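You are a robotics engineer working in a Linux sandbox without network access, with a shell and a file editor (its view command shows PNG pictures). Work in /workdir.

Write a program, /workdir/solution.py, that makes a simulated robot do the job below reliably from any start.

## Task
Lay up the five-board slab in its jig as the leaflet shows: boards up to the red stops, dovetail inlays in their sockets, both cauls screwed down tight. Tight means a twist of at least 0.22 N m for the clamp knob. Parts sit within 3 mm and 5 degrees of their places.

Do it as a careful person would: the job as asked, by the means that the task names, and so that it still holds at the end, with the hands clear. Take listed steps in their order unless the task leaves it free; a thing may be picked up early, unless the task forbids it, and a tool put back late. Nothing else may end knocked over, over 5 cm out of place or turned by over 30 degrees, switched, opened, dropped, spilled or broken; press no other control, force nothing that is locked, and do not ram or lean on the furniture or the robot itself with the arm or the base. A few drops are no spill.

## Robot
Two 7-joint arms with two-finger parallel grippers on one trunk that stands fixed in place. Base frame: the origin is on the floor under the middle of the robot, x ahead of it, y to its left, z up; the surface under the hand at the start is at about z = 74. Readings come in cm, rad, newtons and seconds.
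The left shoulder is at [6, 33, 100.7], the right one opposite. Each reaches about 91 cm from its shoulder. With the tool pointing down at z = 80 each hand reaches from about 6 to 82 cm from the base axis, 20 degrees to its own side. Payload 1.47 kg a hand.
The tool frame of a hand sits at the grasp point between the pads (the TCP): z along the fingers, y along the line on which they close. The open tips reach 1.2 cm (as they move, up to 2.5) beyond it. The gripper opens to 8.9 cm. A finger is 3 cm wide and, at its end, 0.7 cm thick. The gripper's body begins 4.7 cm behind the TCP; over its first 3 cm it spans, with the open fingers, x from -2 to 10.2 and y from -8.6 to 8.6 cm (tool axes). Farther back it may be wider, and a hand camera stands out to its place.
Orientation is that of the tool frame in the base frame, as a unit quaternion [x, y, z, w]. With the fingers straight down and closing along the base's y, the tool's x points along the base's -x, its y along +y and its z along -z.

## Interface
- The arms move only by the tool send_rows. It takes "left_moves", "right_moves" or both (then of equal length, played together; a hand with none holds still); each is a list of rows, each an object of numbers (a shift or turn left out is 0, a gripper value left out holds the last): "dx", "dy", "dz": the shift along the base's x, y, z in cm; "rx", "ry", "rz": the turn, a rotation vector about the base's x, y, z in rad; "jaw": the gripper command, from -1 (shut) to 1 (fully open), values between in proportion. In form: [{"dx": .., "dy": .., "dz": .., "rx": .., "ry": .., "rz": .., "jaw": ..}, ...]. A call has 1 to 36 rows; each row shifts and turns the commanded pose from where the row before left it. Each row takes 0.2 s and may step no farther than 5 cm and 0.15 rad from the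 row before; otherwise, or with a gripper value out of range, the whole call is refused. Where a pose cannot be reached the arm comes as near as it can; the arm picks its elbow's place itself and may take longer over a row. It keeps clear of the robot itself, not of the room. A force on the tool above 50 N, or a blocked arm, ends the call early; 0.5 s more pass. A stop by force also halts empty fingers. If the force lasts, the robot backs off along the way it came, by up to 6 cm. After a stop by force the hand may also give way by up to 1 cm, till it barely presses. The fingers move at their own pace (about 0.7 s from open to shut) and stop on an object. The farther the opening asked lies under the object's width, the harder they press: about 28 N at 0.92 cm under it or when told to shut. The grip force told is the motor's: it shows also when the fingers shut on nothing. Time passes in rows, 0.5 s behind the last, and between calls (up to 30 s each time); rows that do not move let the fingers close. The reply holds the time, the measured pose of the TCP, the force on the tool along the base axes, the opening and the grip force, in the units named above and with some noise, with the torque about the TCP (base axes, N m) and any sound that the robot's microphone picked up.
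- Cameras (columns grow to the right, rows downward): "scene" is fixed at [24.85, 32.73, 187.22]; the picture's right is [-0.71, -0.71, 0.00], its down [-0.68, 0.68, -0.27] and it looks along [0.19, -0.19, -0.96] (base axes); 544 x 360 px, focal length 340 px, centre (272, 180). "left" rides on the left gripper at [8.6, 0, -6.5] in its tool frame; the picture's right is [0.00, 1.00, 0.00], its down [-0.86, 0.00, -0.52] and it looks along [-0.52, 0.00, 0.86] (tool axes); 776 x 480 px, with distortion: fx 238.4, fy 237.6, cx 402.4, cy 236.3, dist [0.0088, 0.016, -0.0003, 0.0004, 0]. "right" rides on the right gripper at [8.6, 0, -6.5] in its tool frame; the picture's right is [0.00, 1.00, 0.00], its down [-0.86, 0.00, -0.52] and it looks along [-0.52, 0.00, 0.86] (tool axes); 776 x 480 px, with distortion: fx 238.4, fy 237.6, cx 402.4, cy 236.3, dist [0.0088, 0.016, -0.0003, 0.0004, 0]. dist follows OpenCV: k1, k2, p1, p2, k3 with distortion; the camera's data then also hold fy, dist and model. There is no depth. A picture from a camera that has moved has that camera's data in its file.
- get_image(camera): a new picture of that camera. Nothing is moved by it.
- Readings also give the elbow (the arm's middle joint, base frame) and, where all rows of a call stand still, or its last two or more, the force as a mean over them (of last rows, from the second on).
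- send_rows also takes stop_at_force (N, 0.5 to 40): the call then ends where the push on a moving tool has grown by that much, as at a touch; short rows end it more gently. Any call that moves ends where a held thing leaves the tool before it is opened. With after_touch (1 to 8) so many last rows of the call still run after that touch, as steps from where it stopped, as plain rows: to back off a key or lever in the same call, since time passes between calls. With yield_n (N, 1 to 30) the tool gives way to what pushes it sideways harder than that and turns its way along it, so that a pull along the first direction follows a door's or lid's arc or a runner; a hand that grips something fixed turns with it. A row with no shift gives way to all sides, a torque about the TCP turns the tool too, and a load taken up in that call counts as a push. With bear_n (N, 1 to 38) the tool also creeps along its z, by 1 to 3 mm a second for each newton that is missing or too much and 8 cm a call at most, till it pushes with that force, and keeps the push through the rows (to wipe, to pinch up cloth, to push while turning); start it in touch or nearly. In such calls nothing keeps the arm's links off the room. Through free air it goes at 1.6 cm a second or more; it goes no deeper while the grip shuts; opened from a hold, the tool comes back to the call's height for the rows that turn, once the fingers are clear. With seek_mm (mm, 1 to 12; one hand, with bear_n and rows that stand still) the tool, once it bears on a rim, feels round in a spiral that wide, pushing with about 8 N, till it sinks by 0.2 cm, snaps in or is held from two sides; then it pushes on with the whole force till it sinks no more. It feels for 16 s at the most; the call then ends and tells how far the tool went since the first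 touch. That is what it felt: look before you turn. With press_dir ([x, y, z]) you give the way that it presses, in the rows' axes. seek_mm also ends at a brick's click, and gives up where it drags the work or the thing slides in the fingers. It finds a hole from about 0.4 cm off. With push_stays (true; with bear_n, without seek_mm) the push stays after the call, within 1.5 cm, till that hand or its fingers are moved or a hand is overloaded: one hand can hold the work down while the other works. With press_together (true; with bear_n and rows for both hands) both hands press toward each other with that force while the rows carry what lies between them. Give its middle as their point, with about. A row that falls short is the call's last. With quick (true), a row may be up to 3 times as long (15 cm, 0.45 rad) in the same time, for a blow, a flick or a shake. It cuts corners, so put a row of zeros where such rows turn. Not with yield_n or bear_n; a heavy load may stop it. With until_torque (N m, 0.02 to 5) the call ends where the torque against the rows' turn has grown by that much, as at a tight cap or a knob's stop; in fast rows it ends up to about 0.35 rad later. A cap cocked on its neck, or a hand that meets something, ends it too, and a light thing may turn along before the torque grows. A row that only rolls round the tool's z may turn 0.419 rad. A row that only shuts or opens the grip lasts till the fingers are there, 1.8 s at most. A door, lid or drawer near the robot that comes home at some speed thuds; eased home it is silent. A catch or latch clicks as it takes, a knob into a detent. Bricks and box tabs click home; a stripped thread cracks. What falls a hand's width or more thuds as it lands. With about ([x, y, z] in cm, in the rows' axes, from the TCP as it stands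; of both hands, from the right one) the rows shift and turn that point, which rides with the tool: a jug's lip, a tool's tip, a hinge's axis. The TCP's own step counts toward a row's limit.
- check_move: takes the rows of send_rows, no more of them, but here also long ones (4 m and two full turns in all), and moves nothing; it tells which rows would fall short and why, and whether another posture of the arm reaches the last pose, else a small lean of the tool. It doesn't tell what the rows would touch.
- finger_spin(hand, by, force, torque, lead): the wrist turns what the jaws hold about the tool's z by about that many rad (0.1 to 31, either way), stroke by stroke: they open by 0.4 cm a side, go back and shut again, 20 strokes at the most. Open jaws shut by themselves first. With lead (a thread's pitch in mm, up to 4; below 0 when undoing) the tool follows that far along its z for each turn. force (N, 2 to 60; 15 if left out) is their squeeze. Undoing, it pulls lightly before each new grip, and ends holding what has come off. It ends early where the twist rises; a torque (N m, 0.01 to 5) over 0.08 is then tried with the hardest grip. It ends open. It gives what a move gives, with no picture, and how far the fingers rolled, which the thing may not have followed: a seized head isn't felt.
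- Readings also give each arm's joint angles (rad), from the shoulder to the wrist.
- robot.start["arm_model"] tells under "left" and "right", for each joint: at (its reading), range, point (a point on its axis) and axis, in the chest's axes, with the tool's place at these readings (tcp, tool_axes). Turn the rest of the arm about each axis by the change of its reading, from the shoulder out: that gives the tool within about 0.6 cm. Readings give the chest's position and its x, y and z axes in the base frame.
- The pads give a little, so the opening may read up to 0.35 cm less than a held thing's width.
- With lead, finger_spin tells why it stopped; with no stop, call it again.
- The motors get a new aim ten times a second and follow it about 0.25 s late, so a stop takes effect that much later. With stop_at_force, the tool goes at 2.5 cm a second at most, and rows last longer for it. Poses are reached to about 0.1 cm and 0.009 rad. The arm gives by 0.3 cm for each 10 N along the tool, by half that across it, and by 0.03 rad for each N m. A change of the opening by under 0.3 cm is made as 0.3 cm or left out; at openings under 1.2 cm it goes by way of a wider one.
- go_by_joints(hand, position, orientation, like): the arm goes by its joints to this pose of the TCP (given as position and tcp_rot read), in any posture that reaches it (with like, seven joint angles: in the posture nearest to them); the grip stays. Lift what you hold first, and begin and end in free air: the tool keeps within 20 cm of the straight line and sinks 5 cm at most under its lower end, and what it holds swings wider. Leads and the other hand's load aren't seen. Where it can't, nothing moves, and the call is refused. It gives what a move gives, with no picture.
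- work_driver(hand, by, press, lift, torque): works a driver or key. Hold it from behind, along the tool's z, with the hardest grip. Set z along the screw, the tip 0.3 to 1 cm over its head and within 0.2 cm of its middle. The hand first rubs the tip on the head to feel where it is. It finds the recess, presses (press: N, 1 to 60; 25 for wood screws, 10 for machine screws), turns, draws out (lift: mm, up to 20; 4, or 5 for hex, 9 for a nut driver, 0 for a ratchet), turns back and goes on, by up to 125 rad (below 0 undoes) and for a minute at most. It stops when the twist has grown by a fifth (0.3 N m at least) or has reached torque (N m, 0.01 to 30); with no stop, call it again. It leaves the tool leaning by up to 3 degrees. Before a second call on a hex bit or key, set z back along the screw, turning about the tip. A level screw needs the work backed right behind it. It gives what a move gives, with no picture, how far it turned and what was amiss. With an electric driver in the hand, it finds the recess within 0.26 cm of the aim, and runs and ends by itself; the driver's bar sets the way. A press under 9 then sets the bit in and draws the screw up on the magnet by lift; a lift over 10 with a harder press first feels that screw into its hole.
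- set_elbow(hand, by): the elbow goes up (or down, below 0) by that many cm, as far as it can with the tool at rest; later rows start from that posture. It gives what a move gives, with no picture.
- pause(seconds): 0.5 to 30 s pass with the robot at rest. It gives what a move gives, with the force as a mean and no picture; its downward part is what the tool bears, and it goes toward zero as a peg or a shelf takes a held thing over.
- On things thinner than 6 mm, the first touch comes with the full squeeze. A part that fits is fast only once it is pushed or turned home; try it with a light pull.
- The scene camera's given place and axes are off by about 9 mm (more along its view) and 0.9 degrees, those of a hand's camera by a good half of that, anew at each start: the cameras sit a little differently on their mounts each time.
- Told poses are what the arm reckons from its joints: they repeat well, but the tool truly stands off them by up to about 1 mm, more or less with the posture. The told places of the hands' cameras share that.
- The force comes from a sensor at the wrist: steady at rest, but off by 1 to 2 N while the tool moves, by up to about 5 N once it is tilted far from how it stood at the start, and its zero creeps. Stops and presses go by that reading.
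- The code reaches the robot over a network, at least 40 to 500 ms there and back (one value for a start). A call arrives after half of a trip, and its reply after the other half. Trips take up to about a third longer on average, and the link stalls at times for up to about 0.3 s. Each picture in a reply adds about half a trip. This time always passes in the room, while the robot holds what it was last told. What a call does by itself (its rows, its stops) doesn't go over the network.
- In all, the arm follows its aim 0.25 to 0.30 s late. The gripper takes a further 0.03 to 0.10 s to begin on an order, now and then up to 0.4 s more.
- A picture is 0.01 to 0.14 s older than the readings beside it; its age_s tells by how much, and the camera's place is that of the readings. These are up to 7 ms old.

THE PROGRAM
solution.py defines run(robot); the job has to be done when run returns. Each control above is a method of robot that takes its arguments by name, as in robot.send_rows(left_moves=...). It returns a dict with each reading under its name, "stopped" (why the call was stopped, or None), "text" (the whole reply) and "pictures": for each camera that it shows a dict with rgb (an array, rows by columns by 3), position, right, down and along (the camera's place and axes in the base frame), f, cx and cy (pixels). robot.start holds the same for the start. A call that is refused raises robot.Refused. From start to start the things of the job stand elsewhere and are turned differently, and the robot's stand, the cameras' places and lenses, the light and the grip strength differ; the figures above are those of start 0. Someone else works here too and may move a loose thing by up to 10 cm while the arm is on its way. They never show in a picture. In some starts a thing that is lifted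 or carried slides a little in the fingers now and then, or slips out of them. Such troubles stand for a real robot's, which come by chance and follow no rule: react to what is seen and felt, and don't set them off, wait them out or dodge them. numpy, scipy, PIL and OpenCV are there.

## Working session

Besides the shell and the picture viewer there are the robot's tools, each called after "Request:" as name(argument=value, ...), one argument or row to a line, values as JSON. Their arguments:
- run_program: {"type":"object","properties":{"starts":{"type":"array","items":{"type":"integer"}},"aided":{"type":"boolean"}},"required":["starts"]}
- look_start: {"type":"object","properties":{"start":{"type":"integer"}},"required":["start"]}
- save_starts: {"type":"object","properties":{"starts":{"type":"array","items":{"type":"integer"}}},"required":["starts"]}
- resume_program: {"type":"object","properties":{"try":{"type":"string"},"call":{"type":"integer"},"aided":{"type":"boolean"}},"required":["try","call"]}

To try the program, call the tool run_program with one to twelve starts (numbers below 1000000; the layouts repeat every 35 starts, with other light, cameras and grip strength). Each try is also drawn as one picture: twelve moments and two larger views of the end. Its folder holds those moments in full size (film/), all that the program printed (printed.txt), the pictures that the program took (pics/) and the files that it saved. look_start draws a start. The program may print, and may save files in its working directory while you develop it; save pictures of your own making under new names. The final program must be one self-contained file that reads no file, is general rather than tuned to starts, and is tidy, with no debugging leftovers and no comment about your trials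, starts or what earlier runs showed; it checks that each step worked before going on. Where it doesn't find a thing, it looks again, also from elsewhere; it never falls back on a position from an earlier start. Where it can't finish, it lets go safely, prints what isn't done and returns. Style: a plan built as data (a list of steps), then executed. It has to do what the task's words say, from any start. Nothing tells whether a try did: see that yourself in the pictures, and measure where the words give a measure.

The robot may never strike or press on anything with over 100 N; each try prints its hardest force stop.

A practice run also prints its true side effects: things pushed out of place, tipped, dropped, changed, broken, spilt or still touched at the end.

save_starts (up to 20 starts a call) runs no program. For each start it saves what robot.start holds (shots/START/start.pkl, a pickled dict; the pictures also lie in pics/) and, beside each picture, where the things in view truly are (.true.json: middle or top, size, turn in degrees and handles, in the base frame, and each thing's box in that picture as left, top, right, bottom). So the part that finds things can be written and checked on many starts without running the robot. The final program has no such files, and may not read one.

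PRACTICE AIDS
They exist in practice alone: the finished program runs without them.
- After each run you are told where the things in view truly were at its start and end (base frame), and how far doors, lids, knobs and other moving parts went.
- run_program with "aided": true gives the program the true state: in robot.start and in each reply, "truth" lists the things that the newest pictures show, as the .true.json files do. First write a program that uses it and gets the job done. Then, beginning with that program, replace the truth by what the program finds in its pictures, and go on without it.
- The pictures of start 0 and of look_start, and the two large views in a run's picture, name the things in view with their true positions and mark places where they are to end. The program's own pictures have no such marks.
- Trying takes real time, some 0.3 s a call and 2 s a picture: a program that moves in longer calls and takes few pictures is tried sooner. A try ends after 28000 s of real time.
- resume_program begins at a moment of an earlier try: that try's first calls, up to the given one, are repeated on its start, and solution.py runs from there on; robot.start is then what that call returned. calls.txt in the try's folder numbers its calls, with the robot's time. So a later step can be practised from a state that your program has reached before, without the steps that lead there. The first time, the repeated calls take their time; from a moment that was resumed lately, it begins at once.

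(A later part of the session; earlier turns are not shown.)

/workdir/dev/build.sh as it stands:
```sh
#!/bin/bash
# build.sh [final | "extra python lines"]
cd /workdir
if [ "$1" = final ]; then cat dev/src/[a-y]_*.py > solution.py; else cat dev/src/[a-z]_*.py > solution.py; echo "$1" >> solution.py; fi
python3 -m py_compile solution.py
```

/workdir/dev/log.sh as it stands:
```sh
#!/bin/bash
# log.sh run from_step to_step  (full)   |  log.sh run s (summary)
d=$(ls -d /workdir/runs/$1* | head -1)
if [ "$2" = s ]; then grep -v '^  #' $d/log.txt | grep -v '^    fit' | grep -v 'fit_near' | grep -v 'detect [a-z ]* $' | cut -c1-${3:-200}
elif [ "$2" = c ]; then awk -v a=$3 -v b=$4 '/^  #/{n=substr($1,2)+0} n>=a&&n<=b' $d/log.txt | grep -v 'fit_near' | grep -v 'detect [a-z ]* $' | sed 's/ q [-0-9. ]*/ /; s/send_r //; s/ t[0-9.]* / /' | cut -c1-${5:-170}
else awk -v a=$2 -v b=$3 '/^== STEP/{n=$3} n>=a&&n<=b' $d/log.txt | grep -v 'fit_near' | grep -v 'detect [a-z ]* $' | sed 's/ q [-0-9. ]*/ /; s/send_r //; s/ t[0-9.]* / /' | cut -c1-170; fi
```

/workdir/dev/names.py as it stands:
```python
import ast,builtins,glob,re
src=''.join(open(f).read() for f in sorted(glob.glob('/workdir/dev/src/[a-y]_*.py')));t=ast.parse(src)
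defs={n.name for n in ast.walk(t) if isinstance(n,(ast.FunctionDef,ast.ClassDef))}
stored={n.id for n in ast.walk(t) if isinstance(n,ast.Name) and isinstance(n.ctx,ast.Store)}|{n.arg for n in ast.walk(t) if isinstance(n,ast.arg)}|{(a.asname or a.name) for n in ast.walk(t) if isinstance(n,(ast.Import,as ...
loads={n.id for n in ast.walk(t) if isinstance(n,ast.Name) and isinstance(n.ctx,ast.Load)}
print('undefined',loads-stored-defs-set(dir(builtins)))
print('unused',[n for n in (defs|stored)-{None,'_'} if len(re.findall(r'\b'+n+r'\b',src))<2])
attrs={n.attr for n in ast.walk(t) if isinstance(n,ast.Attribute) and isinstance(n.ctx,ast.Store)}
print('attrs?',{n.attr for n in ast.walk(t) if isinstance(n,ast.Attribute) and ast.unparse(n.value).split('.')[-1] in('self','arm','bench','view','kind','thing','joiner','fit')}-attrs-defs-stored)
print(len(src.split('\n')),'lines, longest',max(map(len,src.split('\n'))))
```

Request:
resume_program(
  try="026_start142",
  call=144,
  aided=true,
)

```text
start 142: the program ran to its end; ended at 385 s after 44 calls; force stops 0; side effects: none; picture: runs/028_start142/film.png
truly, at the start (base frame, cm): grey slab board middle [60.2, 34.5, 75.0], turned -87.0 degrees; dovetail inlay middle [47.5, -38.5, 75.2], turned 142.0 degrees; dovetail inlay middle [43.5, -31.2, 75.2], turned 91.0 degrees; pink slab board middle [85.2, 41.5, 75.0], turned -70.0 degrees; dovetail inlay middle [65.2, -39.7, 75.2], turned -131.0 degrees; dovetail inlay middle [57.4, -38.2, 75.2], turned 82.0 degrees; cream slab board middle [43.4, 33.6, 75.0], turned -91.0 degrees; dovetail inlay middle [53.2, -31.1, 75.2], turned -82.0 degrees; red slab board middle [69.0, 28.0, 75.0], turned 93.0 degrees; dovetail inlay middle [73.1, -30.5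, 75.2], turned 87.0 degrees; dovetail inlay middle [58.7, -31.3, 75.2], turned 167.0 degrees; brown slab board middle [53.1, 33.2, 75.0], turned -88.0 degrees; clamping caul middle [57.1, -19.2, 75.0], turned -83.0 degrees; clamping caul middle [60.5, -25.7, 75.0], turned -90.0 degrees; clamp knob middle [80.8, -51.6, 75.0], turned 73.0 degrees; clamp knob middle [62.1, -55.3, 75.0], turned 81.0 degrees
truly, at the end (base frame, cm): grey slab board middle [60.2, 34.5, 75.0], turned -87.0 degrees; dovetail inlay middle [47.5, -38.5, 75.2], turned 142.0 degrees; dovetail inlay middle [43.5, -31.2, 75.2], turned 91.0 degrees; pink slab board middle [57.2, -0.3, 78.0], turned -90.0 degrees; dovetail inlay middle [65.2, -39.7, 75.2], turned -131.0 degrees; dovetail inlay middle [57.4, -38.2, 75.2], turned 82.0 degrees; cream slab board middle [61.6, -0.6, 78.0], turned -90.0 degrees; dovetail inlay middle [53.2, -31.1, 75.2], turned -82.0 degrees; red slab board middle [66.0, -0.6, 78.0], turned -90.0 degrees; dovetail inlay middle [73.1, -30.5, 75.2], turned 87.0 degrees; dovetail inlay middle [58.7, -31.3, 75.2], turned 167.0 degrees; brown slab board middle [70.4, -0.6, 78.0], turned -90.0 degrees; clamping caul middle [57.1, -19.2, 75.0], turned -83.0 degrees; clamping caul middle [60.5, -25.7, 75.0], turned -90.0 degrees; clamp knob middle [80.8, -51.6, 75.0], turned 73.0 degrees; clamp knob middle [62.1, -55.3, 75.0], turned 81.0 degrees
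```

```bash
cd /workdir; dev/log.sh 028_start142 s 200 | head -20; dev/log.sh 028_start142 c 148 156 140; dev/build.sh final && python3 dev/names.py; cp solution.py /tmp/solution_final_v8.py; rm -rf /tmp/src_v8; cp -r dev/src /tmp/src_v8; grep -n -E 'DEV|truth|open\(|pickle' solution.py; wc -l solution.py
```

```text
== STEP 7 lay the pink board after call 144 cpu 1
 > relay pink board None
 > lose pink board (85.09 41.77 74.04|20.0 0.0 0.0) by observe TRUE [('pink ', [89.1, 45.3, 75.0], -70.0, 0)]
 > detect pink board (89.03 45.63 74.05|19.9 0.0 0.0)0.95
 > drag_nearer True
 > relay pink board None
 > drag_nearer False
 > lose pink board (81.48 42.89 74.05|19.9 0.0 0.0) by slide_clear TRUE [('pink ', [83.0, 43.4, 75.0], -56.0, 0)]
 > slide_clear True
 > look_round pink board [81.48 42.89 76.56] 10 views 2 -> [82.94 43.62 74.99] (82.94 43.62 73.99|34.3 -0.0 -0.0) slant 0 sup 0.91 TRUE [('pink ', [83.0, 43.4, 75.0], -56.0, 0)]
 > inspect_load (-4.90 0.00 6.25|90.0 0.0 30.0)
 > pick left pink board (82.90 43.57 73.96|34.4 -0.0 -0.0) grip (0.00 7.16 3.00|90.0 30.0 0.0) exact True load (-4.90 0.00 6.25|90.0 0.0 30.0)
 > inspect_load (-4.88 0.00 6.25|90.0 0.0 30.0)
 > release pink board in jig (-5.45 -0.46 2.93|0.1 -0.0 -0.1)
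 > measure_boards [[-0.04, -0.64], [-0.04, -0.67], [0.01, -0.64], [0.03, -0.36]]
== STEP 8 lay the grey board after call 188 cpu 12
real 130 s, cpu 12, pics 8
  #148 l 1 (66.78 38.03 107.53|109.8 -0.1 0.2) F [0.14, 0.1, 0.01] Tz 0.01 w 0.0 
  #149 l 25 (87.49 46.40 83.40|-24.9 -45.2 -0.0) F [-0.3, 0.3, 0.0] Tz -0.01 w 0.0 
  #150 l 20 stop_at=4 (87.53 46.36 78.76|-24.9 -45.1 -0.1) F [-0.5, 0.8, 0.8] Tz -0.01 w 0.0 {'stopped': "stopped in row 19 (left hand): tou
  #151 l 1 (87.55 46.34 78.75|-24.9 -45.4 0.0) F [-0.1, 0.8, 3.8] Tz -0.04 w 0.0 
  #152 l 18 stop_at=18 (80.18 43.67 78.72|-25.1 -45.5 0.4) F [1.9, 1.2, 4.1] Tz 0.0 w 0.0 
  #153 l 5 (79.95 43.61 82.83|-25.4 -45.2 -0.1) F [-0.1, 0.6, -0.1] Tz -0.03 w 0.0 
 > lose pink board (81.48 42.89 74.05|19.9 0.0 0.0) by slide_clear TRUE [('pink ', [83.0, 43.4, 75.0], -56.0, 0)]
 > slide_clear True
  #154 l 15 (69.22 37.85 103.09|-80.2 -0.1 0.2) F [0.2, 0.7, 0.0] Tz 0.0 w 0.0 
  #155 l 1 (69.22 37.87 103.13|-80.2 -0.2 0.1) F [0.17, 0.04, -0.02] Tz 0.01 w 8.88 
  #156 l 1 (69.23 37.86 103.14|-80.2 -0.2 0.1) F [0.19, -0.06, -0.1] Tz 0.01 w 8.88 
undefined set()
unused []
attrs? set()
1977 lines, longest 120
1976 solution.py
```

Request:
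run_program(
  starts=[177,178,184,187,191,193,195,199,202,204,206,209],
  aided=false,
)

```text
start 177: the program ran to its end; ended at 1976 s after 1065 calls; force stops 0; side effects: none; picture: runs/029_start177/film.png
truly, at the start (base frame, cm): grey slab board middle [60.2, 34.5, 75.0], turned -87.0 degrees; dovetail inlay middle [47.5, -38.5, 75.2], turned 142.0 degrees; dovetail inlay middle [43.5, -31.2, 75.2], turned 91.0 degrees; pink slab board middle [85.1, 41.5, 75.0], turned -70.0 degrees; dovetail inlay middle [65.2, -39.6, 75.2], turned -131.0 degrees; dovetail inlay middle [57.4, -38.2, 75.2], turned 82.0 degrees; cream slab board middle [43.4, 33.7, 75.0], turned -91.0 degrees; dovetail inlay middle [53.2, -31.1, 75.2], turned -82.0 degrees; red slab board middle [69.0, 28.0, 75.0], turned 93.0 degrees; dovetail inlay middle [73.2, -30.4, 75.2], turned 87.0 degrees; dovetail inlay middle [58.7, -31.3, 75.2], turned 167.0 degrees; brown slab board middle [53.1, 33.3, 75.0], turned -88.0 degrees; clamping caul middle [57.1, -19.1, 75.0], turned -83.0 degrees; clamping caul middle [60.5, -25.7, 75.0], turned -90.0 degrees; clamp knob middle [80.8, -51.6, 75.0], turned 73.0 degrees; clamp knob middle [62.2, -55.3, 75.0], turned 81.0 degrees
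truly, at the end (base frame, cm): grey slab board middle [52.8, 0.0, 78.0], turned -90.0 degrees; dovetail inlay middle [55.0, 6.1, 79.2], turned -90.0 degrees; dovetail inlay middle [59.4, -6.2, 79.2], turned 90.0 degrees; pink slab board middle [57.2, 0.0, 78.0], turned -90.0 degrees; dovetail inlay middle [68.1, -5.1, 79.2], turned -90.0 degrees; dovetail inlay middle [63.8, -1.3, 79.2], turned 90.0 degrees; cream slab board middle [61.6, 0.0, 78.0], turned -90.0 degrees; dovetail inlay middle [59.4, 2.0, 79.2], turned -90.0 degrees; red slab board middle [66.0, 0.0, 78.0], turned -90.0 degrees; dovetail inlay middle [68.2, 4.4, 79.2], turned 90.0 degrees; dovetail inlay middle [55.0, -2.9, 79.2], turned -90.0 degrees; brown slab board middle [70.4, 0.0, 78.0], turned -90.0 degrees; clamping caul middle [60.6, 10.5, 80.0], turned 90.0 degrees; clamping caul middle [60.5, -10.5, 80.0], turned -90.0 degrees; clamp knob middle [46.5, -10.5, 82.0], turned 92.0 degrees; clamp knob middle [46.5, 10.5, 82.0], turned 131.0 degrees
lay the grey board: the grey board is no longer where it was
The slab is laid up and clamped.

start 178: the program ran to its end; ended at 2117 s after 1090 calls; force stops 0; side effects: none; picture: runs/029_start178/film.png
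truly, at the start (base frame, cm): grey slab board middle [59.6, 33.5, 75.0], turned -90.0 degrees; dovetail inlay middle [55.6, -37.0, 75.2], turned -11.0 degrees; dovetail inlay middle [75.3, -35.4, 75.2], turned 175.0 degrees; pink slab board middle [86.8, 41.9, 75.0], turned -34.0 degrees; dovetail inlay middle [47.8, -26.9, 75.2], turned -52.0 degrees; dovetail inlay middle [51.0, -43.6, 75.2], turned -155.0 degrees; cream slab board middle [46.6, 34.8, 75.0], turned -91.0 degrees; dovetail inlay middle [88.4, -36.8, 75.2], turned -153.0 degrees; red slab board middle [68.0, 33.4, 75.0], turned 81.0 degrees; dovetail inlay middle [43.7, -10.1, 75.2], turned 50.0 degrees; dovetail inlay middle [80.8, 5.5, 75.2], turned -97.0 degrees; brown slab board middle [53.4, 36.5, 75.0], turned -91.0 degrees; clamping caul middle [63.4, -14.5, 75.0], turned 85.0 degrees; clamping caul middle [60.7, -20.9, 75.0], turned -92.0 degrees; clamp knob middle [41.7, -32.6, 75.0], turned -8.0 degrees; clamp knob middle [66.4, -27.7, 75.0], turned 114.0 degrees
truly, at the end (base frame, cm): grey slab board middle [52.8, 5.0, 78.0], turned -90.0 degrees; dovetail inlay middle [63.7, 3.7, 79.2], turned 90.0 degrees; dovetail inlay middle [59.4, -1.1, 79.2], turned -90.0 degrees; pink slab board middle [57.2, 5.0, 78.0], turned -90.0 degrees; dovetail inlay middle [59.4, 7.1, 79.2], turned 90.0 degrees; dovetail inlay middle [68.2, -0.1, 79.2], turned -90.0 degrees; cream slab board middle [61.6, 5.0, 78.0], turned -90.0 degrees; dovetail inlay middle [55.0, 2.0, 79.2], turned -89.0 degrees; red slab board middle [66.0, 5.0, 78.0], turned -90.0 degrees; dovetail inlay middle [68.2, 9.5, 79.2], turned 90.0 degrees; dovetail inlay middle [55.0, 11.0, 79.2], turned -90.0 degrees; brown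 slab board middle [70.4, 5.0, 78.0], turned -90.0 degrees; clamping caul middle [60.6, -5.4, 80.0], turned 90.0 degrees; clamping caul middle [60.5, 15.6, 80.0], turned 90.0 degrees; clamp knob middle [74.5, 15.5, 82.0], turned -11.0 degrees; clamp knob middle [46.5, 15.5, 82.0], turned 137.0 degrees
The slab is laid up and clamped.

start 184: the program ran to its end; ended at 1797 s after 1077 calls; force stops 0; side effects: none; picture: runs/029_start184/film.png
truly, at the start (base frame, cm): grey slab board middle [60.8, 41.5, 75.0], turned -89.0 degrees; dovetail inlay middle [61.7, -37.1, 75.2], turned 152.0 degrees; dovetail inlay middle [43.4, -0.7, 75.2], turned 11.0 degrees; pink slab board middle [78.1, 28.7, 75.0], turned 93.0 degrees; dovetail inlay middle [79.5, -18.9, 75.2], turned -92.0 degrees; dovetail inlay middle [56.7, -31.1, 75.2], turned 6.0 degrees; cream slab board middle [46.0, 40.6, 75.0], turned -89.0 degrees; dovetail inlay middle [80.0, -25.8, 75.2], turned -68.0 degrees; red slab board middle [68.2, 41.5, 75.0], turned 91.0 degrees; dovetail inlay middle [52.4, -29.8, 75.2], turned -180.0 degrees; dovetail inlay middle [81.4, 4.6, 75.2], turned -34.0 degrees; brown slab board middle [52.9, 50.9, 75.0], turned 93.0 degrees; clamping caul middle [62.5, -8.1, 75.0], turned -89.0 degrees; clamping caul middle [60.1, -13.8, 75.0], turned -91.0 degrees; clamp knob middle [46.2, -32.3, 75.0], turned 155.0 degrees; clamp knob middle [74.8, -35.1, 75.0], turned 98.0 degrees
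truly, at the end (base frame, cm): grey slab board middle [52.8, 10.0, 78.0], turned -90.0 degrees; dovetail inlay middle [55.0, 16.0, 79.2], turned -90.0 degrees; dovetail inlay middle [68.1, 4.8, 79.2], turned 91.0 degrees; pink slab board middle [57.2, 10.0, 78.0], turned -90.0 degrees; dovetail inlay middle [63.8, 8.7, 79.2], turned -90.0 degrees; dovetail inlay middle [59.4, 12.1, 79.2], turned 90.0 degrees; cream slab board middle [61.6, 10.0, 78.0], turned -90.0 degrees; dovetail inlay middle [55.0, 7.0, 79.2], turned -90.0 degrees; red slab board middle [66.0, 10.0, 78.0], turned -90.0 degrees; dovetail inlay middle [59.4, 3.9, 79.2], turned -90.0 degrees; dovetail inlay middle [68.2, 14.5, 79.2], turned -90.0 degrees; brown slab board middle [70.4, 10.0, 78.0], turned -90.0 degrees; clamping caul middle [62.8, -7.9, 75.0], turned -83.0 degrees; clamping caul middle [60.6, 19.7, 81.8], turned 93.0 degrees; clamp knob middle [46.2, -32.3, 75.0], turned 155.0 degrees; clamp knob middle [74.8, -35.1, 75.0], turned 98.0 degrees
calibrate the left camera: the jig is not clear in the pictures
calibrate the left camera: the jig is not clear in the pictures
set inlay 1 between brown and red: the inlay catches and does not go in
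fit the left caul: the caul is not clear in the fingers
fit the left caul: the caul is not clear in the fingers
fit the left caul: the caul is not clear in the fingers
fit the left caul: the caul is not clear in the fingers
fit the left caul: the caul slipped out of the fingers
fit the left caul: the caul is caught on something
fit the left caul: the caul is not clear in the fingers
fit the left caul: the caul is not clear in the fingers
fit the left caul: the caul is caught on something
fit the left caul: the caul is caught on something
Not done: fit the left caul; fit the right caul; run down the far left knob; run down the near left knob; tighten the left knobs; run down the far right knob; run down the near right knob; tighten the right knobs; check the slab; clear the hands

start 187: the program ran to its end; ended at 2399 s after 1183 calls; force stops 0; side effects: none; picture: runs/029_start187/film.png
truly, at the start (base frame, cm): grey slab board middle [61.1, 41.9, 75.0], turned -91.0 degrees; dovetail inlay middle [47.9, -26.1, 75.2], turned -101.0 degrees; dovetail inlay middle [61.4, -44.7, 75.2], turned -57.0 degrees; pink slab board middle [83.0, 48.3, 75.0], turned -65.0 degrees; dovetail inlay middle [55.8, -33.0, 75.2], turned 25.0 degrees; dovetail inlay middle [43.1, -10.0, 75.2], turned 170.0 degrees; cream slab board middle [44.9, 45.4, 75.0], turned -89.0 degrees; dovetail inlay middle [49.8, -38.1, 75.2], turned -107.0 degrees; red slab board middle [68.2, 41.5, 75.0], turned 91.0 degrees; dovetail inlay middle [55.6, -23.4, 75.2], turned 93.0 degrees; dovetail inlay middle [44.2, -5.0, 75.2], turned 69.0 degrees; brown slab board middle [54.1, 39.4, 75.0], turned -88.0 degrees; clamping caul middle [62.6, -9.6, 75.0], turned -90.0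 degrees; clamping caul middle [61.6, -15.7, 75.0], turned -86.0 degrees; clamp knob middle [61.7, -26.5, 75.0], turned -168.0 degrees; clamp knob middle [74.5, -22.6, 75.0], turned -31.0 degrees
truly, at the end (base frame, cm): grey slab board middle [52.8, 10.0, 78.0], turned -90.0 degrees; dovetail inlay middle [59.4, 12.1, 79.2], turned -90.0 degrees; dovetail inlay middle [55.0, 7.0, 79.2], turned 89.0 degrees; pink slab board middle [57.2, 10.0, 78.0], turned -90.0 degrees; dovetail inlay middle [55.0, 16.1, 79.2], turned 90.0 degrees; dovetail inlay middle [68.1, 14.4, 79.2], turned -90.0 degrees; cream slab board middle [61.6, 10.0, 78.0], turned -90.0 degrees; dovetail inlay middle [59.4, 3.9, 79.2], turned -90.0 degrees; red slab board middle [66.0, 10.0, 78.0], turned -90.0 degrees; dovetail inlay middle [63.7, 8.6, 79.2], turned 90.0 degrees; dovetail inlay middle [68.1, 4.9, 79.2], turned 90.0 degrees; brown slab board middle [70.4, 10.0, 78.0], turned -90.0 degrees; clamping caul middle [60.5, -0.5, 80.0], turned -90.0 degrees; clamping caul middle [60.5, 20.5, 80.0], turned 90.0 degrees; clamp knob middle [46.5, -0.5, 82.0], turned -178.0 degrees; clamp knob middle [74.5, -0.5, 82.0], turned -76.0 degrees
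set inlay 1 between brown and red: the inlay slipped out of the fingers
fit the right caul: the caul slipped out of the fingers
The slab is laid up and clamped.

start 191: the program ran to its end; ended at 1716 s after 964 calls; force stops 0; side effects: none; picture: runs/029_start191/film.png
truly, at the start (base frame, cm): grey slab board middle [50.7, 37.7, 75.0], turned -88.0 degrees; dovetail inlay middle [60.3, -28.5, 75.2], turned 13.0 degrees; dovetail inlay middle [36.6, -31.6, 75.2], turned -49.0 degrees; pink slab board middle [82.7, 33.2, 75.0], turned -89.0 degrees; dovetail inlay middle [71.3, -8.3, 75.2], turned -143.0 degrees; dovetail inlay middle [32.8, -8.7, 75.2], turned -56.0 degrees; cream slab board middle [35.1, 35.8, 75.0], turned -95.0 degrees; dovetail inlay middle [69.1, -28.0, 75.2], turned 15.0 degrees; red slab board middle [60.5, 33.3, 75.0], turned 89.0 degrees; dovetail inlay middle [49.3, -46.6, 75.2], turned -153.0 degrees; dovetail inlay middle [44.4, -41.6, 75.2], turned -161.0 degrees; brown slab board middle [42.4, 37.6, 75.0], turned -89.0 degrees; clamping caul middle [50.3, -14.2, 75.0], turned -90.0 degrees; clamping caul middle [47.9, -23.1, 75.0], turned -89.0 degrees; clamp knob middle [65.8, -38.6, 75.0], turned 138.0 degrees; clamp knob middle [70.2, -17.3, 75.0], turned -17.0 degrees
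truly, at the end (base frame, cm): grey slab board middle [42.8, 5.0, 78.0], turned -90.0 degrees; dovetail inlay middle [45.0, 11.0, 79.2], turned 90.0 degrees; dovetail inlay middle [49.4, 7.1, 79.2], turned 90.0 degrees; pink slab board middle [47.2, 5.0, 78.0], turned -90.0 degrees; dovetail inlay middle [49.4, -1.1, 79.2], turned -90.0 degrees; dovetail inlay middle [45.0, 2.0, 79.2], turned -90.0 degrees; cream slab board middle [51.6, 5.0, 78.0], turned -90.0 degrees; dovetail inlay middle [53.7, 3.6, 79.2], turned 90.0 degrees; red slab board middle [56.0, 5.0, 78.0], turned -90.0 degrees; dovetail inlay middle [58.1, 9.5, 79.2], turned -90.0 degrees; dovetail inlay middle [58.1, -0.1, 79.2], turned -90.0 degrees; brown slab board middle [60.4, 5.0, 78.0], turned -90.0 degrees; clamping caul middle [50.6, 15.5, 80.0], turned -90.0 degrees; clamping caul middle [50.5, -5.4, 80.0], turned -90.0 degrees; clamp knob middle [36.5, 15.5, 82.0], turned -180.0 degrees; clamp knob middle [36.5, -5.5, 82.0], turned 2.0 degrees
The slab is laid up and clamped.

start 193: the program ran to its end; ended at 2943 s after 1491 calls; force stops 0; side effects: none; picture: runs/029_start193/film.png
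truly, at the start (base frame, cm): grey slab board middle [61.0, 39.1, 75.0], turned -95.0 degrees; dovetail inlay middle [42.4, -1.9, 75.2], turned -7.0 degrees; dovetail inlay middle [45.1, -40.7, 75.2], turned -33.0 degrees; pink slab board middle [79.7, 25.1, 75.0], turned 89.0 degrees; dovetail inlay middle [58.4, -26.2, 75.2], turned -86.0 degrees; dovetail inlay middle [60.7, -44.1, 75.2], turned 144.0 degrees; cream slab board middle [45.3, 43.8, 75.0], turned -85.0 degrees; dovetail inlay middle [62.8, -35.6, 75.2], turned -64.0 degrees; red slab board middle [71.6, 42.5, 75.0], turned 94.0 degrees; dovetail inlay middle [80.2, -38.2, 75.2], turned 174.0 degrees; dovetail inlay middle [91.4, -17.5, 75.2], turned -116.0 degrees; brown slab board middle [52.9, 38.3, 75.0], turned -90.0 degrees; clamping caul middle [62.3, -10.7, 75.0], turned -89.0 degrees; clamping caul middle [60.5, -15.7, 75.0], turned -90.0 degrees; clamp knob middle [52.2, -33.2, 75.0], turned 144.0 degrees; clamp knob middle [75.6, -26.1, 75.0], turned 18.0 degrees
truly, at the end (base frame, cm): grey slab board middle [52.8, 10.0, 78.0], turned -90.0 degrees; dovetail inlay middle [68.1, 14.5, 79.2], turned 90.0 degrees; dovetail inlay middle [59.3, 12.0, 79.2], turned 90.0 degrees; pink slab board middle [57.2, 10.0, 78.0], turned -90.0 degrees; dovetail inlay middle [63.7, 8.6, 79.2], turned -90.0 degrees; dovetail inlay middle [59.4, 3.9, 79.2], turned -90.0 degrees; cream slab board middle [61.6, 10.0, 78.0], turned -90.0 degrees; dovetail inlay middle [55.0, 16.0, 79.2], turned 90.0 degrees; red slab board middle [66.0, 10.0, 78.0], turned -90.0 degrees; dovetail inlay middle [55.0, 7.0, 79.2], turned -90.0 degrees; dovetail inlay middle [68.2, 4.8, 79.2], turned -90.0 degrees;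 brown slab board middle [70.4, 10.0, 78.0], turned -90.0 degrees; clamping caul middle [60.6, 20.5, 80.0], turned 90.0 degrees; clamping caul middle [60.5, -0.6, 80.0], turned -90.0 degrees; clamp knob middle [46.5, 20.5, 82.0], turned -180.0 degrees; clamp knob middle [74.5, -0.5, 82.0], turned -27.0 degrees
lay the red board: the red board slipped out of the fingers
lay the red board: the red board is no longer where it was
lay the red board: the fingers missed the red board
The slab is laid up and clamped.

start 195: the program ran to its end; ended at 1811 s after 1033 calls; force stops 0; side effects: none; picture: runs/029_start195/film.png
truly, at the start (base frame, cm): grey slab board middle [60.8, 46.5, 75.0], turned -89.0 degrees; dovetail inlay middle [53.9, -15.6, 75.2], turned -166.0 degrees; dovetail inlay middle [55.8, -37.9, 75.2], turned 118.0 degrees; pink slab board middle [76.5, 48.6, 75.0], turned -96.0 degrees; dovetail inlay middle [79.0, -19.9, 75.2], turned -80.0 degrees; dovetail inlay middle [45.2, -17.8, 75.2], turned -42.0 degrees; cream slab board middle [45.3, 50.2, 75.0], turned -95.0 degrees; dovetail inlay middle [64.9, -23.7, 75.2], turned -103.0 degrees; red slab board middle [68.7, 56.3, 75.0], turned -89.0 degrees; dovetail inlay middle [87.1, -6.9, 75.2], turned 79.0 degrees; dovetail inlay middle [59.1, -16.5, 75.2], turned -79.0 degrees; brown slab board middle [54.2, 46.5, 75.0], turned -90.0 degrees; clamping caul middle [65.3, -5.7, 75.0], turned -91.0 degrees; clamping caul middle [60.5, -10.7, 75.0], turned -90.0 degrees; clamp knob middle [54.5, -26.0, 75.0], turned -90.0 degrees; clamp knob middle [73.1, -16.3, 75.0], turned 141.0 degrees
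truly, at the end (base frame, cm): grey slab board middle [52.8, 15.0, 78.0], turned -90.0 degrees; dovetail inlay middle [59.4, 17.0, 79.2], turned -90.0 degrees; dovetail inlay middle [55.0, 12.1, 79.2], turned -90.0 degrees; pink slab board middle [57.2, 15.0, 78.0], turned -90.0 degrees; dovetail inlay middle [55.0, 21.1, 79.2], turned -90.0 degrees; dovetail inlay middle [68.2, 19.4, 79.2], turned -90.0 degrees; cream slab board middle [61.6, 15.0, 78.0], turned -90.0 degrees; dovetail inlay middle [59.4, 8.9, 79.2], turned -90.0 degrees; red slab board middle [66.0, 15.0, 78.0], turned -90.0 degrees; dovetail inlay middle [68.2, 9.8, 79.2], turned 90.0 degrees; dovetail inlay middle [63.8, 13.6, 79.2], turned -90.0 degrees; brown slab board middle [70.4, 15.0, 78.0], turned -90.0 degrees; clamping caul middle [60.6, 4.5, 80.0], turned -90.0 degrees; clamping caul middle [60.6, 25.4, 80.0], turned 90.0 degrees; clamp knob middle [74.5, 25.5, 82.0], turned -106.0 degrees; clamp knob middle [74.5, 4.5, 82.0], turned 108.0 degrees
The slab is laid up and clamped.

start 199: the program ran to its end; ended at 2281 s after 1104 calls; force stops 0; side effects: none; picture: runs/029_start199/film.png
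truly, at the start (base frame, cm): grey slab board middle [59.9, 25.4, 75.0], turned -88.0 degrees; dovetail inlay middle [86.4, -36.1, 75.2], turned 42.0 degrees; dovetail inlay middle [66.6, -61.1, 75.2], turned 44.0 degrees; pink slab board middle [78.8, 17.9, 75.0], turned 103.0 degrees; dovetail inlay middle [54.1, -44.8, 75.2], turned 142.0 degrees; dovetail inlay middle [46.1, -32.9, 75.2], turned -46.0 degrees; cream slab board middle [44.5, 28.6, 75.0], turned -93.0 degrees; dovetail inlay middle [65.5, -37.4, 75.2], turned -121.0 degrees; red slab board middle [68.2, 26.5, 75.0], turned 91.0 degrees; dovetail inlay middle [79.5, -1.7, 75.2], turned -122.0 degrees; dovetail inlay middle [71.6, -51.0, 75.2], turned -35.0 degrees; brown slab board middle [52.4, 36.0, 75.0], turned -87.0 degrees; clamping caul middle [58.1, -24.1, 75.0], turned -91.0 degrees; clamping caul middle [70.6, -29.9, 75.0], turned -91.0 degrees; clamp knob middle [50.4, -57.4, 75.0], turned -74.0 degrees; clamp knob middle [69.5, -44.4, 75.0], turned 27.0 degrees
truly, at the end (base frame, cm): grey slab board middle [52.8, -5.0, 78.0], turned -90.0 degrees; dovetail inlay middle [55.0, -8.0, 79.2], turned 90.0 degrees; dovetail inlay middle [68.1, -10.1, 79.2], turned 90.0 degrees; pink slab board middle [57.2, -5.0, 78.0], turned -90.0 degrees; dovetail inlay middle [59.4, -11.1, 79.2], turned 90.0 degrees; dovetail inlay middle [63.8, -6.4, 79.2], turned -90.0 degrees; cream slab board middle [61.6, -5.0, 78.0], turned -90.0 degrees; dovetail inlay middle [68.2, -0.5, 79.2], turned -90.0 degrees; red slab board middle [66.0, -5.0, 78.0], turned -90.0 degrees; dovetail inlay middle [55.0, 1.0, 79.2], turned -90.0 degrees; dovetail inlay middle [59.4, -2.9, 79.2], turned 90.0 degrees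; brown slab board middle [70.4, -5.0, 78.0], turned -90.0 degrees; clamping caul middle [60.6, -15.5, 80.0], turned -90.0 degrees; clamping caul middle [60.6, 5.6, 80.0], turned -90.0 degrees; clamp knob middle [74.5, -15.5, 82.0], turned -80.0 degrees; clamp knob middle [74.5, 5.5, 82.0], turned 36.0 degrees
lay the grey board: the grey board is no longer where it was
The slab is laid up and clamped.

start 202: the program ran to its end; ended at 2150 s after 1219 calls; force stops 0; side effects: none; picture: runs/029_start202/film.png
truly, at the start (base frame, cm): grey slab board middle [60.7, 45.4, 75.0], turned -85.0 degrees; dovetail inlay middle [49.1, -33.1, 75.2], turned 127.0 degrees; dovetail inlay middle [42.2, 15.5, 75.2], turned -84.0 degrees; pink slab board middle [76.4, 47.9, 75.0], turned -95.0 degrees; dovetail inlay middle [72.5, -19.6, 75.2], turned 37.0 degrees; dovetail inlay middle [89.0, -18.2, 75.2], turned -57.0 degrees; cream slab board middle [44.5, 43.9, 75.0], turned -79.0 degrees; dovetail inlay middle [60.4, -29.3, 75.2], turned 3.0 degrees; red slab board middle [69.0, 44.1, 75.0], turned 91.0 degrees; dovetail inlay middle [80.9, -5.8, 75.2], turned -170.0 degrees; dovetail inlay middle [54.2, -14.3, 75.2], turned 60.0 degrees; brown slab board middle [53.2, 47.3, 75.0], turned -91.0 degrees; clamping caul middle [60.8, -2.5, 75.0], turned -88.0 degrees; clamping caul middle [76.3, -12.0, 75.0], turned -91.0 degrees; clamp knob middle [60.3, -19.0, 75.0], turned -23.0 degrees; clamp knob middle [68.9, -27.5, 75.0], turned -19.0 degrees
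truly, at the end (base frame, cm): grey slab board middle [52.8, 15.0, 78.0], turned -90.0 degrees; dovetail inlay middle [55.0, 12.1, 79.2], turned -89.0 degrees; dovetail inlay middle [63.8, 13.7, 79.2], turned -90.0 degrees; pink slab board middle [57.2, 15.0, 78.0], turned -90.0 degrees; dovetail inlay middle [59.4, 17.1, 79.2], turned 90.0 degrees; dovetail inlay middle [55.0, 21.0, 79.2], turned 91.0 degrees; cream slab board middle [61.6, 15.0, 78.0], turned -90.0 degrees; dovetail inlay middle [59.4, 8.9, 79.2], turned 90.0 degrees; red slab board middle [66.0, 15.0, 78.0], turned -90.0 degrees; dovetail inlay middle [68.2, 9.9, 79.2], turned -90.0 degrees; dovetail inlay middle [68.2, 19.5, 79.2], turned 91.0 degrees; brown slab board middle [70.4, 15.0, 78.0], turned -90.0 degrees; clamping caul middle [60.5, 4.5, 80.0], turned 90.0 degrees; clamping caul middle [60.6, 25.5, 80.0], turned 90.0 degrees; clamp knob middle [46.5, 25.5, 82.0], turned -1.0 degrees; clamp knob middle [46.5, 4.5, 82.0], turned 3.0 degrees
lay the grey board: the grey board is no longer where it was
The slab is laid up and clamped.

start 204: the program ran to its end; ended at 2155 s after 1169 calls; force stops 0; side effects: none; picture: runs/029_start204/film.png
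truly, at the start (base frame, cm): grey slab board middle [61.1, 48.2, 75.0], turned -92.0 degrees; dovetail inlay middle [44.1, -28.2, 75.2], turned -132.0 degrees; dovetail inlay middle [69.8, -16.2, 75.2], turned -34.0 degrees; pink slab board middle [80.4, 43.7, 75.0], turned -78.0 degrees; dovetail inlay middle [76.1, -16.8, 75.2], turned -98.0 degrees; dovetail inlay middle [69.6, -39.2, 75.2], turned -168.0 degrees; cream slab board middle [45.1, 44.8, 75.0], turned -85.0 degrees; dovetail inlay middle [76.1, -27.4, 75.2], turned -176.0 degrees; red slab board middle [68.2, 45.4, 75.0], turned 91.0 degrees; dovetail inlay middle [61.1, -16.3, 75.2], turned -155.0 degrees; dovetail inlay middle [79.0, -4.1, 75.2], turned -102.0 degrees; brown slab board middle [52.8, 47.3, 75.0], turned -87.0 degrees; clamping caul middle [57.6, -3.9, 75.0], turned -85.0 degrees; clamping caul middle [61.5, -10.4, 75.0], turned -89.0 degrees; clamp knob middle [64.0, -23.0, 75.0], turned 101.0 degrees; clamp knob middle [88.4, -11.3, 75.0], turned -68.0 degrees
truly, at the end (base frame, cm): grey slab board middle [52.8, 15.0, 78.0], turned -90.0 degrees; dovetail inlay middle [59.4, 8.9, 79.2], turned -90.0 degrees; dovetail inlay middle [68.2, 9.9, 79.2], turned 90.0 degrees; pink slab board middle [57.2, 15.0, 78.0], turned -90.0 degrees; dovetail inlay middle [59.4, 17.1, 79.2], turned -90.0 degrees; dovetail inlay middle [55.0, 12.1, 79.2], turned -90.0 degrees; cream slab board middle [61.6, 15.0, 78.0], turned -90.0 degrees; dovetail inlay middle [55.0, 21.1, 79.2], turned -90.0 degrees; red slab board middle [66.0, 15.0, 78.0], turned -90.0 degrees; dovetail inlay middle [63.8, 13.7, 79.2], turned -90.0 degrees; dovetail inlay middle [68.1, 19.4, 79.2], turned -90.0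 degrees; brown slab board middle [70.4, 15.0, 78.0], turned -90.0 degrees; clamping caul middle [60.5, 25.6, 80.0], turned -90.0 degrees; clamping caul middle [60.6, 4.5, 80.0], turned -90.0 degrees; clamp knob middle [74.5, 4.5, 82.0], turned 76.0 degrees; clamp knob middle [46.5, 25.5, 82.0], turned -91.0 degrees
The slab is laid up and clamped.

start 206: the program ran to its end; ended at 1971 s after 1080 calls; force stops 0; side effects: none; picture: runs/029_start206/film.png
truly, at the start (base frame, cm): grey slab board middle [51.0, 32.3, 75.0], turned -94.0 degrees; dovetail inlay middle [48.0, -52.9, 75.2], turned -24.0 degrees; dovetail inlay middle [38.5, -16.8, 75.2], turned -7.0 degrees; pink slab board middle [73.7, 40.5, 75.0], turned -96.0 degrees; dovetail inlay middle [64.8, -33.3, 75.2], turned 84.0 degrees; dovetail inlay middle [77.1, -27.0, 75.2], turned 46.0 degrees; cream slab board middle [34.4, 30.4, 75.0], turned -86.0 degrees; dovetail inlay middle [86.8, -25.0, 75.2], turned 166.0 degrees; red slab board middle [62.5, 30.2, 75.0], turned 94.0 degrees; dovetail inlay middle [37.3, -41.4, 75.2], turned -100.0 degrees; dovetail inlay middle [71.1, -9.3, 75.2], turned -47.0 degrees; brown slab board middle [42.9, 29.3, 75.0], turned -91.0 degrees; clamping caul middle [59.0, -18.1, 75.0], turned -84.0 degrees; clamping caul middle [53.6, -26.7, 75.0], turned -90.0 degrees; clamp knob middle [44.3, -37.2, 75.0], turned 115.0 degrees; clamp knob middle [57.9, -34.3, 75.0], turned 93.0 degrees
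truly, at the end (base frame, cm): grey slab board middle [42.8, 0.0, 78.0], turned -90.0 degrees; dovetail inlay middle [53.8, -1.3, 79.2], turned 90.0 degrees; dovetail inlay middle [45.0, 6.0, 79.2], turned 91.0 degrees; pink slab board middle [47.2, 0.0, 78.0], turned -90.0 degrees; dovetail inlay middle [58.2, 4.5, 79.2], turned 90.0 degrees; dovetail inlay middle [49.4, -6.1, 79.2], turned 90.0 degrees; cream slab board middle [51.6, 0.0, 78.0], turned -90.0 degrees; dovetail inlay middle [45.0, -2.9, 79.2], turned -90.0 degrees; red slab board middle [56.0, 0.0, 78.0], turned -90.0 degrees; dovetail inlay middle [58.2, -5.1, 79.2], turned -90.0 degrees; dovetail inlay middle [49.4, 2.1, 79.2], turned -90.0 degrees; brown slab board middle [60.4, 0.0, 78.0], turned -90.0 degrees; clamping caul middle [50.5, -10.5, 80.0], turned 90.0 degrees; clamping caul middle [50.6, 10.6, 80.0], turned -90.0 degrees; clamp knob middle [36.5, -10.5, 82.0], turned 141.0 degrees; clamp knob middle [36.5, 10.5, 82.0], turned 137.0 degrees
The slab is laid up and clamped.

start 209: the program ran to its end; ended at 2167 s after 1175 calls; force stops 0; side effects: none; picture: runs/029_start209/film.png
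truly, at the start (base frame, cm): grey slab board middle [61.4, 45.5, 75.0], turned -88.0 degrees; dovetail inlay middle [66.9, -26.0, 75.2], turned 76.0 degrees; dovetail inlay middle [72.1, -16.1, 75.2], turned -68.0 degrees; pink slab board middle [84.9, 50.2, 75.0], turned 100.0 degrees; dovetail inlay middle [44.9, -2.0, 75.2], turned -156.0 degrees; dovetail inlay middle [80.7, -21.1, 75.2], turned 112.0 degrees; cream slab board middle [46.1, 43.3, 75.0], turned -90.0 degrees; dovetail inlay middle [87.6, -27.2, 75.2], turned -53.0 degrees; red slab board middle [68.5, 45.5, 75.0], turned 89.0 degrees; dovetail inlay middle [46.8, -23.8, 75.2], turned 8.0 degrees; dovetail inlay middle [65.1, -18.5, 75.2], turned 147.0 degrees; brown slab board middle [54.1, 49.7, 75.0], turned -93.0 degrees; clamping caul middle [64.2, -2.4, 75.0], turned 89.0 degrees; clamping caul middle [64.0, -8.3, 75.0], turned -93.0 degrees; clamp knob middle [52.7, -15.4, 75.0], turned 67.0 degrees; clamp knob middle [90.1, -15.9, 75.0], turned 47.0 degrees
truly, at the end (base frame, cm): grey slab board middle [52.8, 15.0, 78.0], turned -90.0 degrees; dovetail inlay middle [59.4, 8.8, 79.2], turned 91.0 degrees; dovetail inlay middle [63.8, 13.6, 79.2], turned -90.0 degrees; pink slab board middle [57.2, 15.0, 78.0], turned -90.0 degrees; dovetail inlay middle [68.2, 9.8, 79.2], turned -90.0 degrees; dovetail inlay middle [55.0, 21.0, 79.2], turned 91.0 degrees; cream slab board middle [61.6, 15.0, 78.0], turned -90.0 degrees; dovetail inlay middle [55.0, 12.0, 79.2], turned 91.0 degrees; red slab board middle [66.0, 15.0, 78.0], turned -90.0 degrees; dovetail inlay middle [68.2, 19.4, 79.2], turned 90.0 degrees; dovetail inlay middle [59.4, 17.0, 79.2], turned -90.0 degrees; brown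 slab board middle [70.4, 15.0, 78.0], turned -90.0 degrees; clamping caul middle [60.4, 4.5, 80.0], turned -90.0 degrees; clamping caul middle [60.6, 25.5, 80.0], turned 90.0 degrees; clamp knob middle [74.5, 25.5, 82.0], turned 76.0 degrees; clamp knob middle [46.5, 25.5, 82.0], turned 135.0 degrees
The slab is laid up and clamped.
```

```bash
cd /workdir; cat dev/off.py; ls runs/029_start184; ls runs/029_start184/pics | grep png | wc -l; ls runs/029_start184/pics | tail -4; sed -n 1,3p runs/029_start184/calls.txt | cut -c1-300; grep -n get_image runs/029_start184/calls.txt | awk '{printf "%s ", $0; if (NR%4==0) print ""}' | cut -c1-260 | tail -32
```

```text
exec(open('/workdir/dev/lv.py').read())
import json
from PIL import Image
CAM=np.eye(4);CAM[:3,3]=CAMERA_SEAT;CAM[:3,:3]=Rotation.from_matrix(np.transpose([[0,1,0],[-.857,0,-.515],[-.515,0,.857]])).as_matrix()
def pv(run,name,mount=None,opening=8.88,tint=None):
    p=json.load(open(f'{run}/pics/{name}.json'));p['rgb']=np.array(Image.open(f'{run}/pics/{name}.png').convert('RGB'))
    v=View(p,np.eye(4),opening,mount,tint);v.tool=v.told@inverse(CAM);return v
def calib(run):
    names=sorted((os.path.basename(f)[:-4] for f in glob.glob(run+'/pics/*.png')),key=lambda n:int(n.split('_')[0]))[3:]
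    L=[n for n in names if 'left' in n];R=[n for n in names if 'right' in n]
    jig=find_jig(pv(run,L[0])).pose;jig=pose_at(*jig[:2,3],74,heading(jig));out={}
    for side,ns in (('left',L[1:4]),('right',R[:3])):
        vs=[pv(run,n) for n in ns]
        m,jig,mis=solve_mount([(v,find_jig(v,jig)) for v in vs],74.0);out[side]=m;print(side,P(jig),P(m),round(mis,2))
    return out,jig,names
if 'SKIP' not in globals():
    run='runs/024_start103';M,jig,names=calib(run)
    things=[Thing(k,jig@board_place(i)) for i,k in enumerate(BOARD_KINDS)]+[Thing(CAUL,jig@pose_at(0,y,SLAB_TOP)) for y in (RAIL_Y,-RAIL_Y)]
    for n,x,y in (('739_left',14,10.5),('814_right',-14,10.5),('892_left',14,10.5),('1058_right',14,-10.5)):
        v=pv(run,n,M[n.split('_')[1]],3.3);goal=jig@pose_at(x,y,STUD_TOP)
        fit=fit_edges([v],JIG.shape,jig,search_span(.3,.3,yaw=.5),others=things,focus=goal[:3,3])
        print(n,round(fit.support,2),round(fit.seen,2),P(fit.pose@inverse(jig)@goal),P(goal))
calls.txt
film
film.png
pics
printed.txt
solution.py
167
990_left.json
990_left.png
994_left.json
994_left.png
1 7.8 s send_rows
2 15.7 s send_rows
3 16.4 s send_rows
177:177 333.2 s get_image 185:185 347.4 s get_image 189:189 351.1 s get_image 194:194 359.8 s get_image 
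197:197 368.7 s get_image 210:210 394.4 s get_image 213:213 398.8 s get_image 217:217 402.6 s get_image 
222:222 411.1 s get_image 225:225 417.1 s get_image 238:238 442.9 s get_image 266:266 506.4 s get_image 
270:270 517.6 s get_image 274:274 522.4 s get_image 285:285 544.7 s get_image 289:289 548.3 s get_image 
295:295 560.1 s get_image 311:311 580.3 s get_image 328:328 599.7 s get_image 345:345 619.2 s get_image 
360:360 637.0 s get_image 378:378 657.4 s get_image 389:389 675.5 s get_image 392:392 678.8 s get_image 
395:395 682.2 s get_image 398:398 695.5 s get_image 401:401 699.5 s get_image 404:404 703.4 s get_image 
407:407 717.4 s get_image 411:411 721.1 s get_image 417:417 733.2 s get_image 424:424 742.5 s get_image 
430:430 750.0 s get_image 439:439 760.2 s get_image 445:445 767.7 s get_image 454:454 777.8 s get_image 
460:460 785.4 s get_image 466:466 793.0 s get_image 473:473 801.4 s get_image 481:481 810.8 s get_image 
489:489 820.0 s get_image 496:496 829.1 s get_image 500:500 837.5 s get_image 504:504 841.5 s get_image 
515:515 862.3 s get_image 519:519 865.9 s get_image 525:525 878.5 s get_image 545:545 902.3 s get_image 
549:549 912.1 s get_image 553:553 915.7 s get_image 565:565 945.3 s get_image 569:569 949.1 s get_image 
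575:575 960.0 s get_image 594:594 982.7 s get_image 619:619 1008.5 s get_image 638:638 1030.1 s get_image 
643:643 1039.2 s get_image 647:647 1042.8 s get_image 653:653 1056.3 s get_image 668:668 1074.7 s get_image 
672:672 1080.3 s get_image 676:676 1083.9 s get_image 682:682 1096.2 s get_image 692:692 1108.8 s get_image 
696:696 1114.9 s get_image 700:700 1118.7 s get_image 706:706 1133.2 s get_image 715:715 1144.8 s get_image 
719:719 1151.4 s get_image 723:723 1155.0 s get_image 734:734 1178.4 s get_image 738:738 1183.2 s get_image 
744:744 1193.9 s get_image 757:757 1208.9 s get_image 784:784 1266.3 s get_image 789:789 1278.9 s get_image 
793:793 1282.7 s get_image 798:798 1290.9 s get_image 809:809 1310.6 s get_image 812:812 1315.9 s get_image 
815:815 1319.2 s get_image 818:818 1336.5 s get_image 822:822 1340.3 s get_image 827:827 1348.1 s get_image 
838:838 1367.8 s get_image 841:841 1371.1 s get_image 844:844 1375.0 s get_image 847:847 1392.0 s get_image 
851:851 1395.8 s get_image 856:856 1403.8 s get_image 867:867 1421.8 s get_image 870:870 1427.1 s get_image 
873:873 1430.4 s get_image 876:876 1446.4 s get_image 880:880 1450.2 s get_image 885:885 1458.0 s get_image 
896:896 1477.4 s get_image 899:899 1480.7 s get_image 902:902 1484.7 s get_image 905:905 1502.2 s get_image 
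912:912 1513.4 s get_image 915:915 1521.0 s get_image 928:928 1532.7 s get_image 932:932 1539.8 s get_image 
939:939 1546.3 s get_image 949:949 1562.9 s get_image 952:952 1566.2 s get_image 955:955 1569.6 s get_image 
958:958 1582.1 s get_image 974:974 1605.2 s get_image 977:977 1608.6 s get_image 980:980 1611.9 s get_image 
983:983 1628.7 s get_image 987:987 1632.4 s get_image 992:992 1640.3 s get_image 1003:1003 1659.5 s get_image 
1006:1006 1662.9 s get_image 1009:1009 1666.8 s get_image 1012:1012 1683.4 s get_image 1019:1019 1694.7 s get_image 
1030:1030 1714.1 s get_image 1033:1033 1717.4 s get_image 1036:1036 1721.3 s get_image 1039:1039 1733.3 s get_image 
1055:1055 1756.6 s get_image 1058:1058 1759.9 s get_image 1061:1061 1763.2 s get_image 1064:1064 1775.1 s get_image 
```

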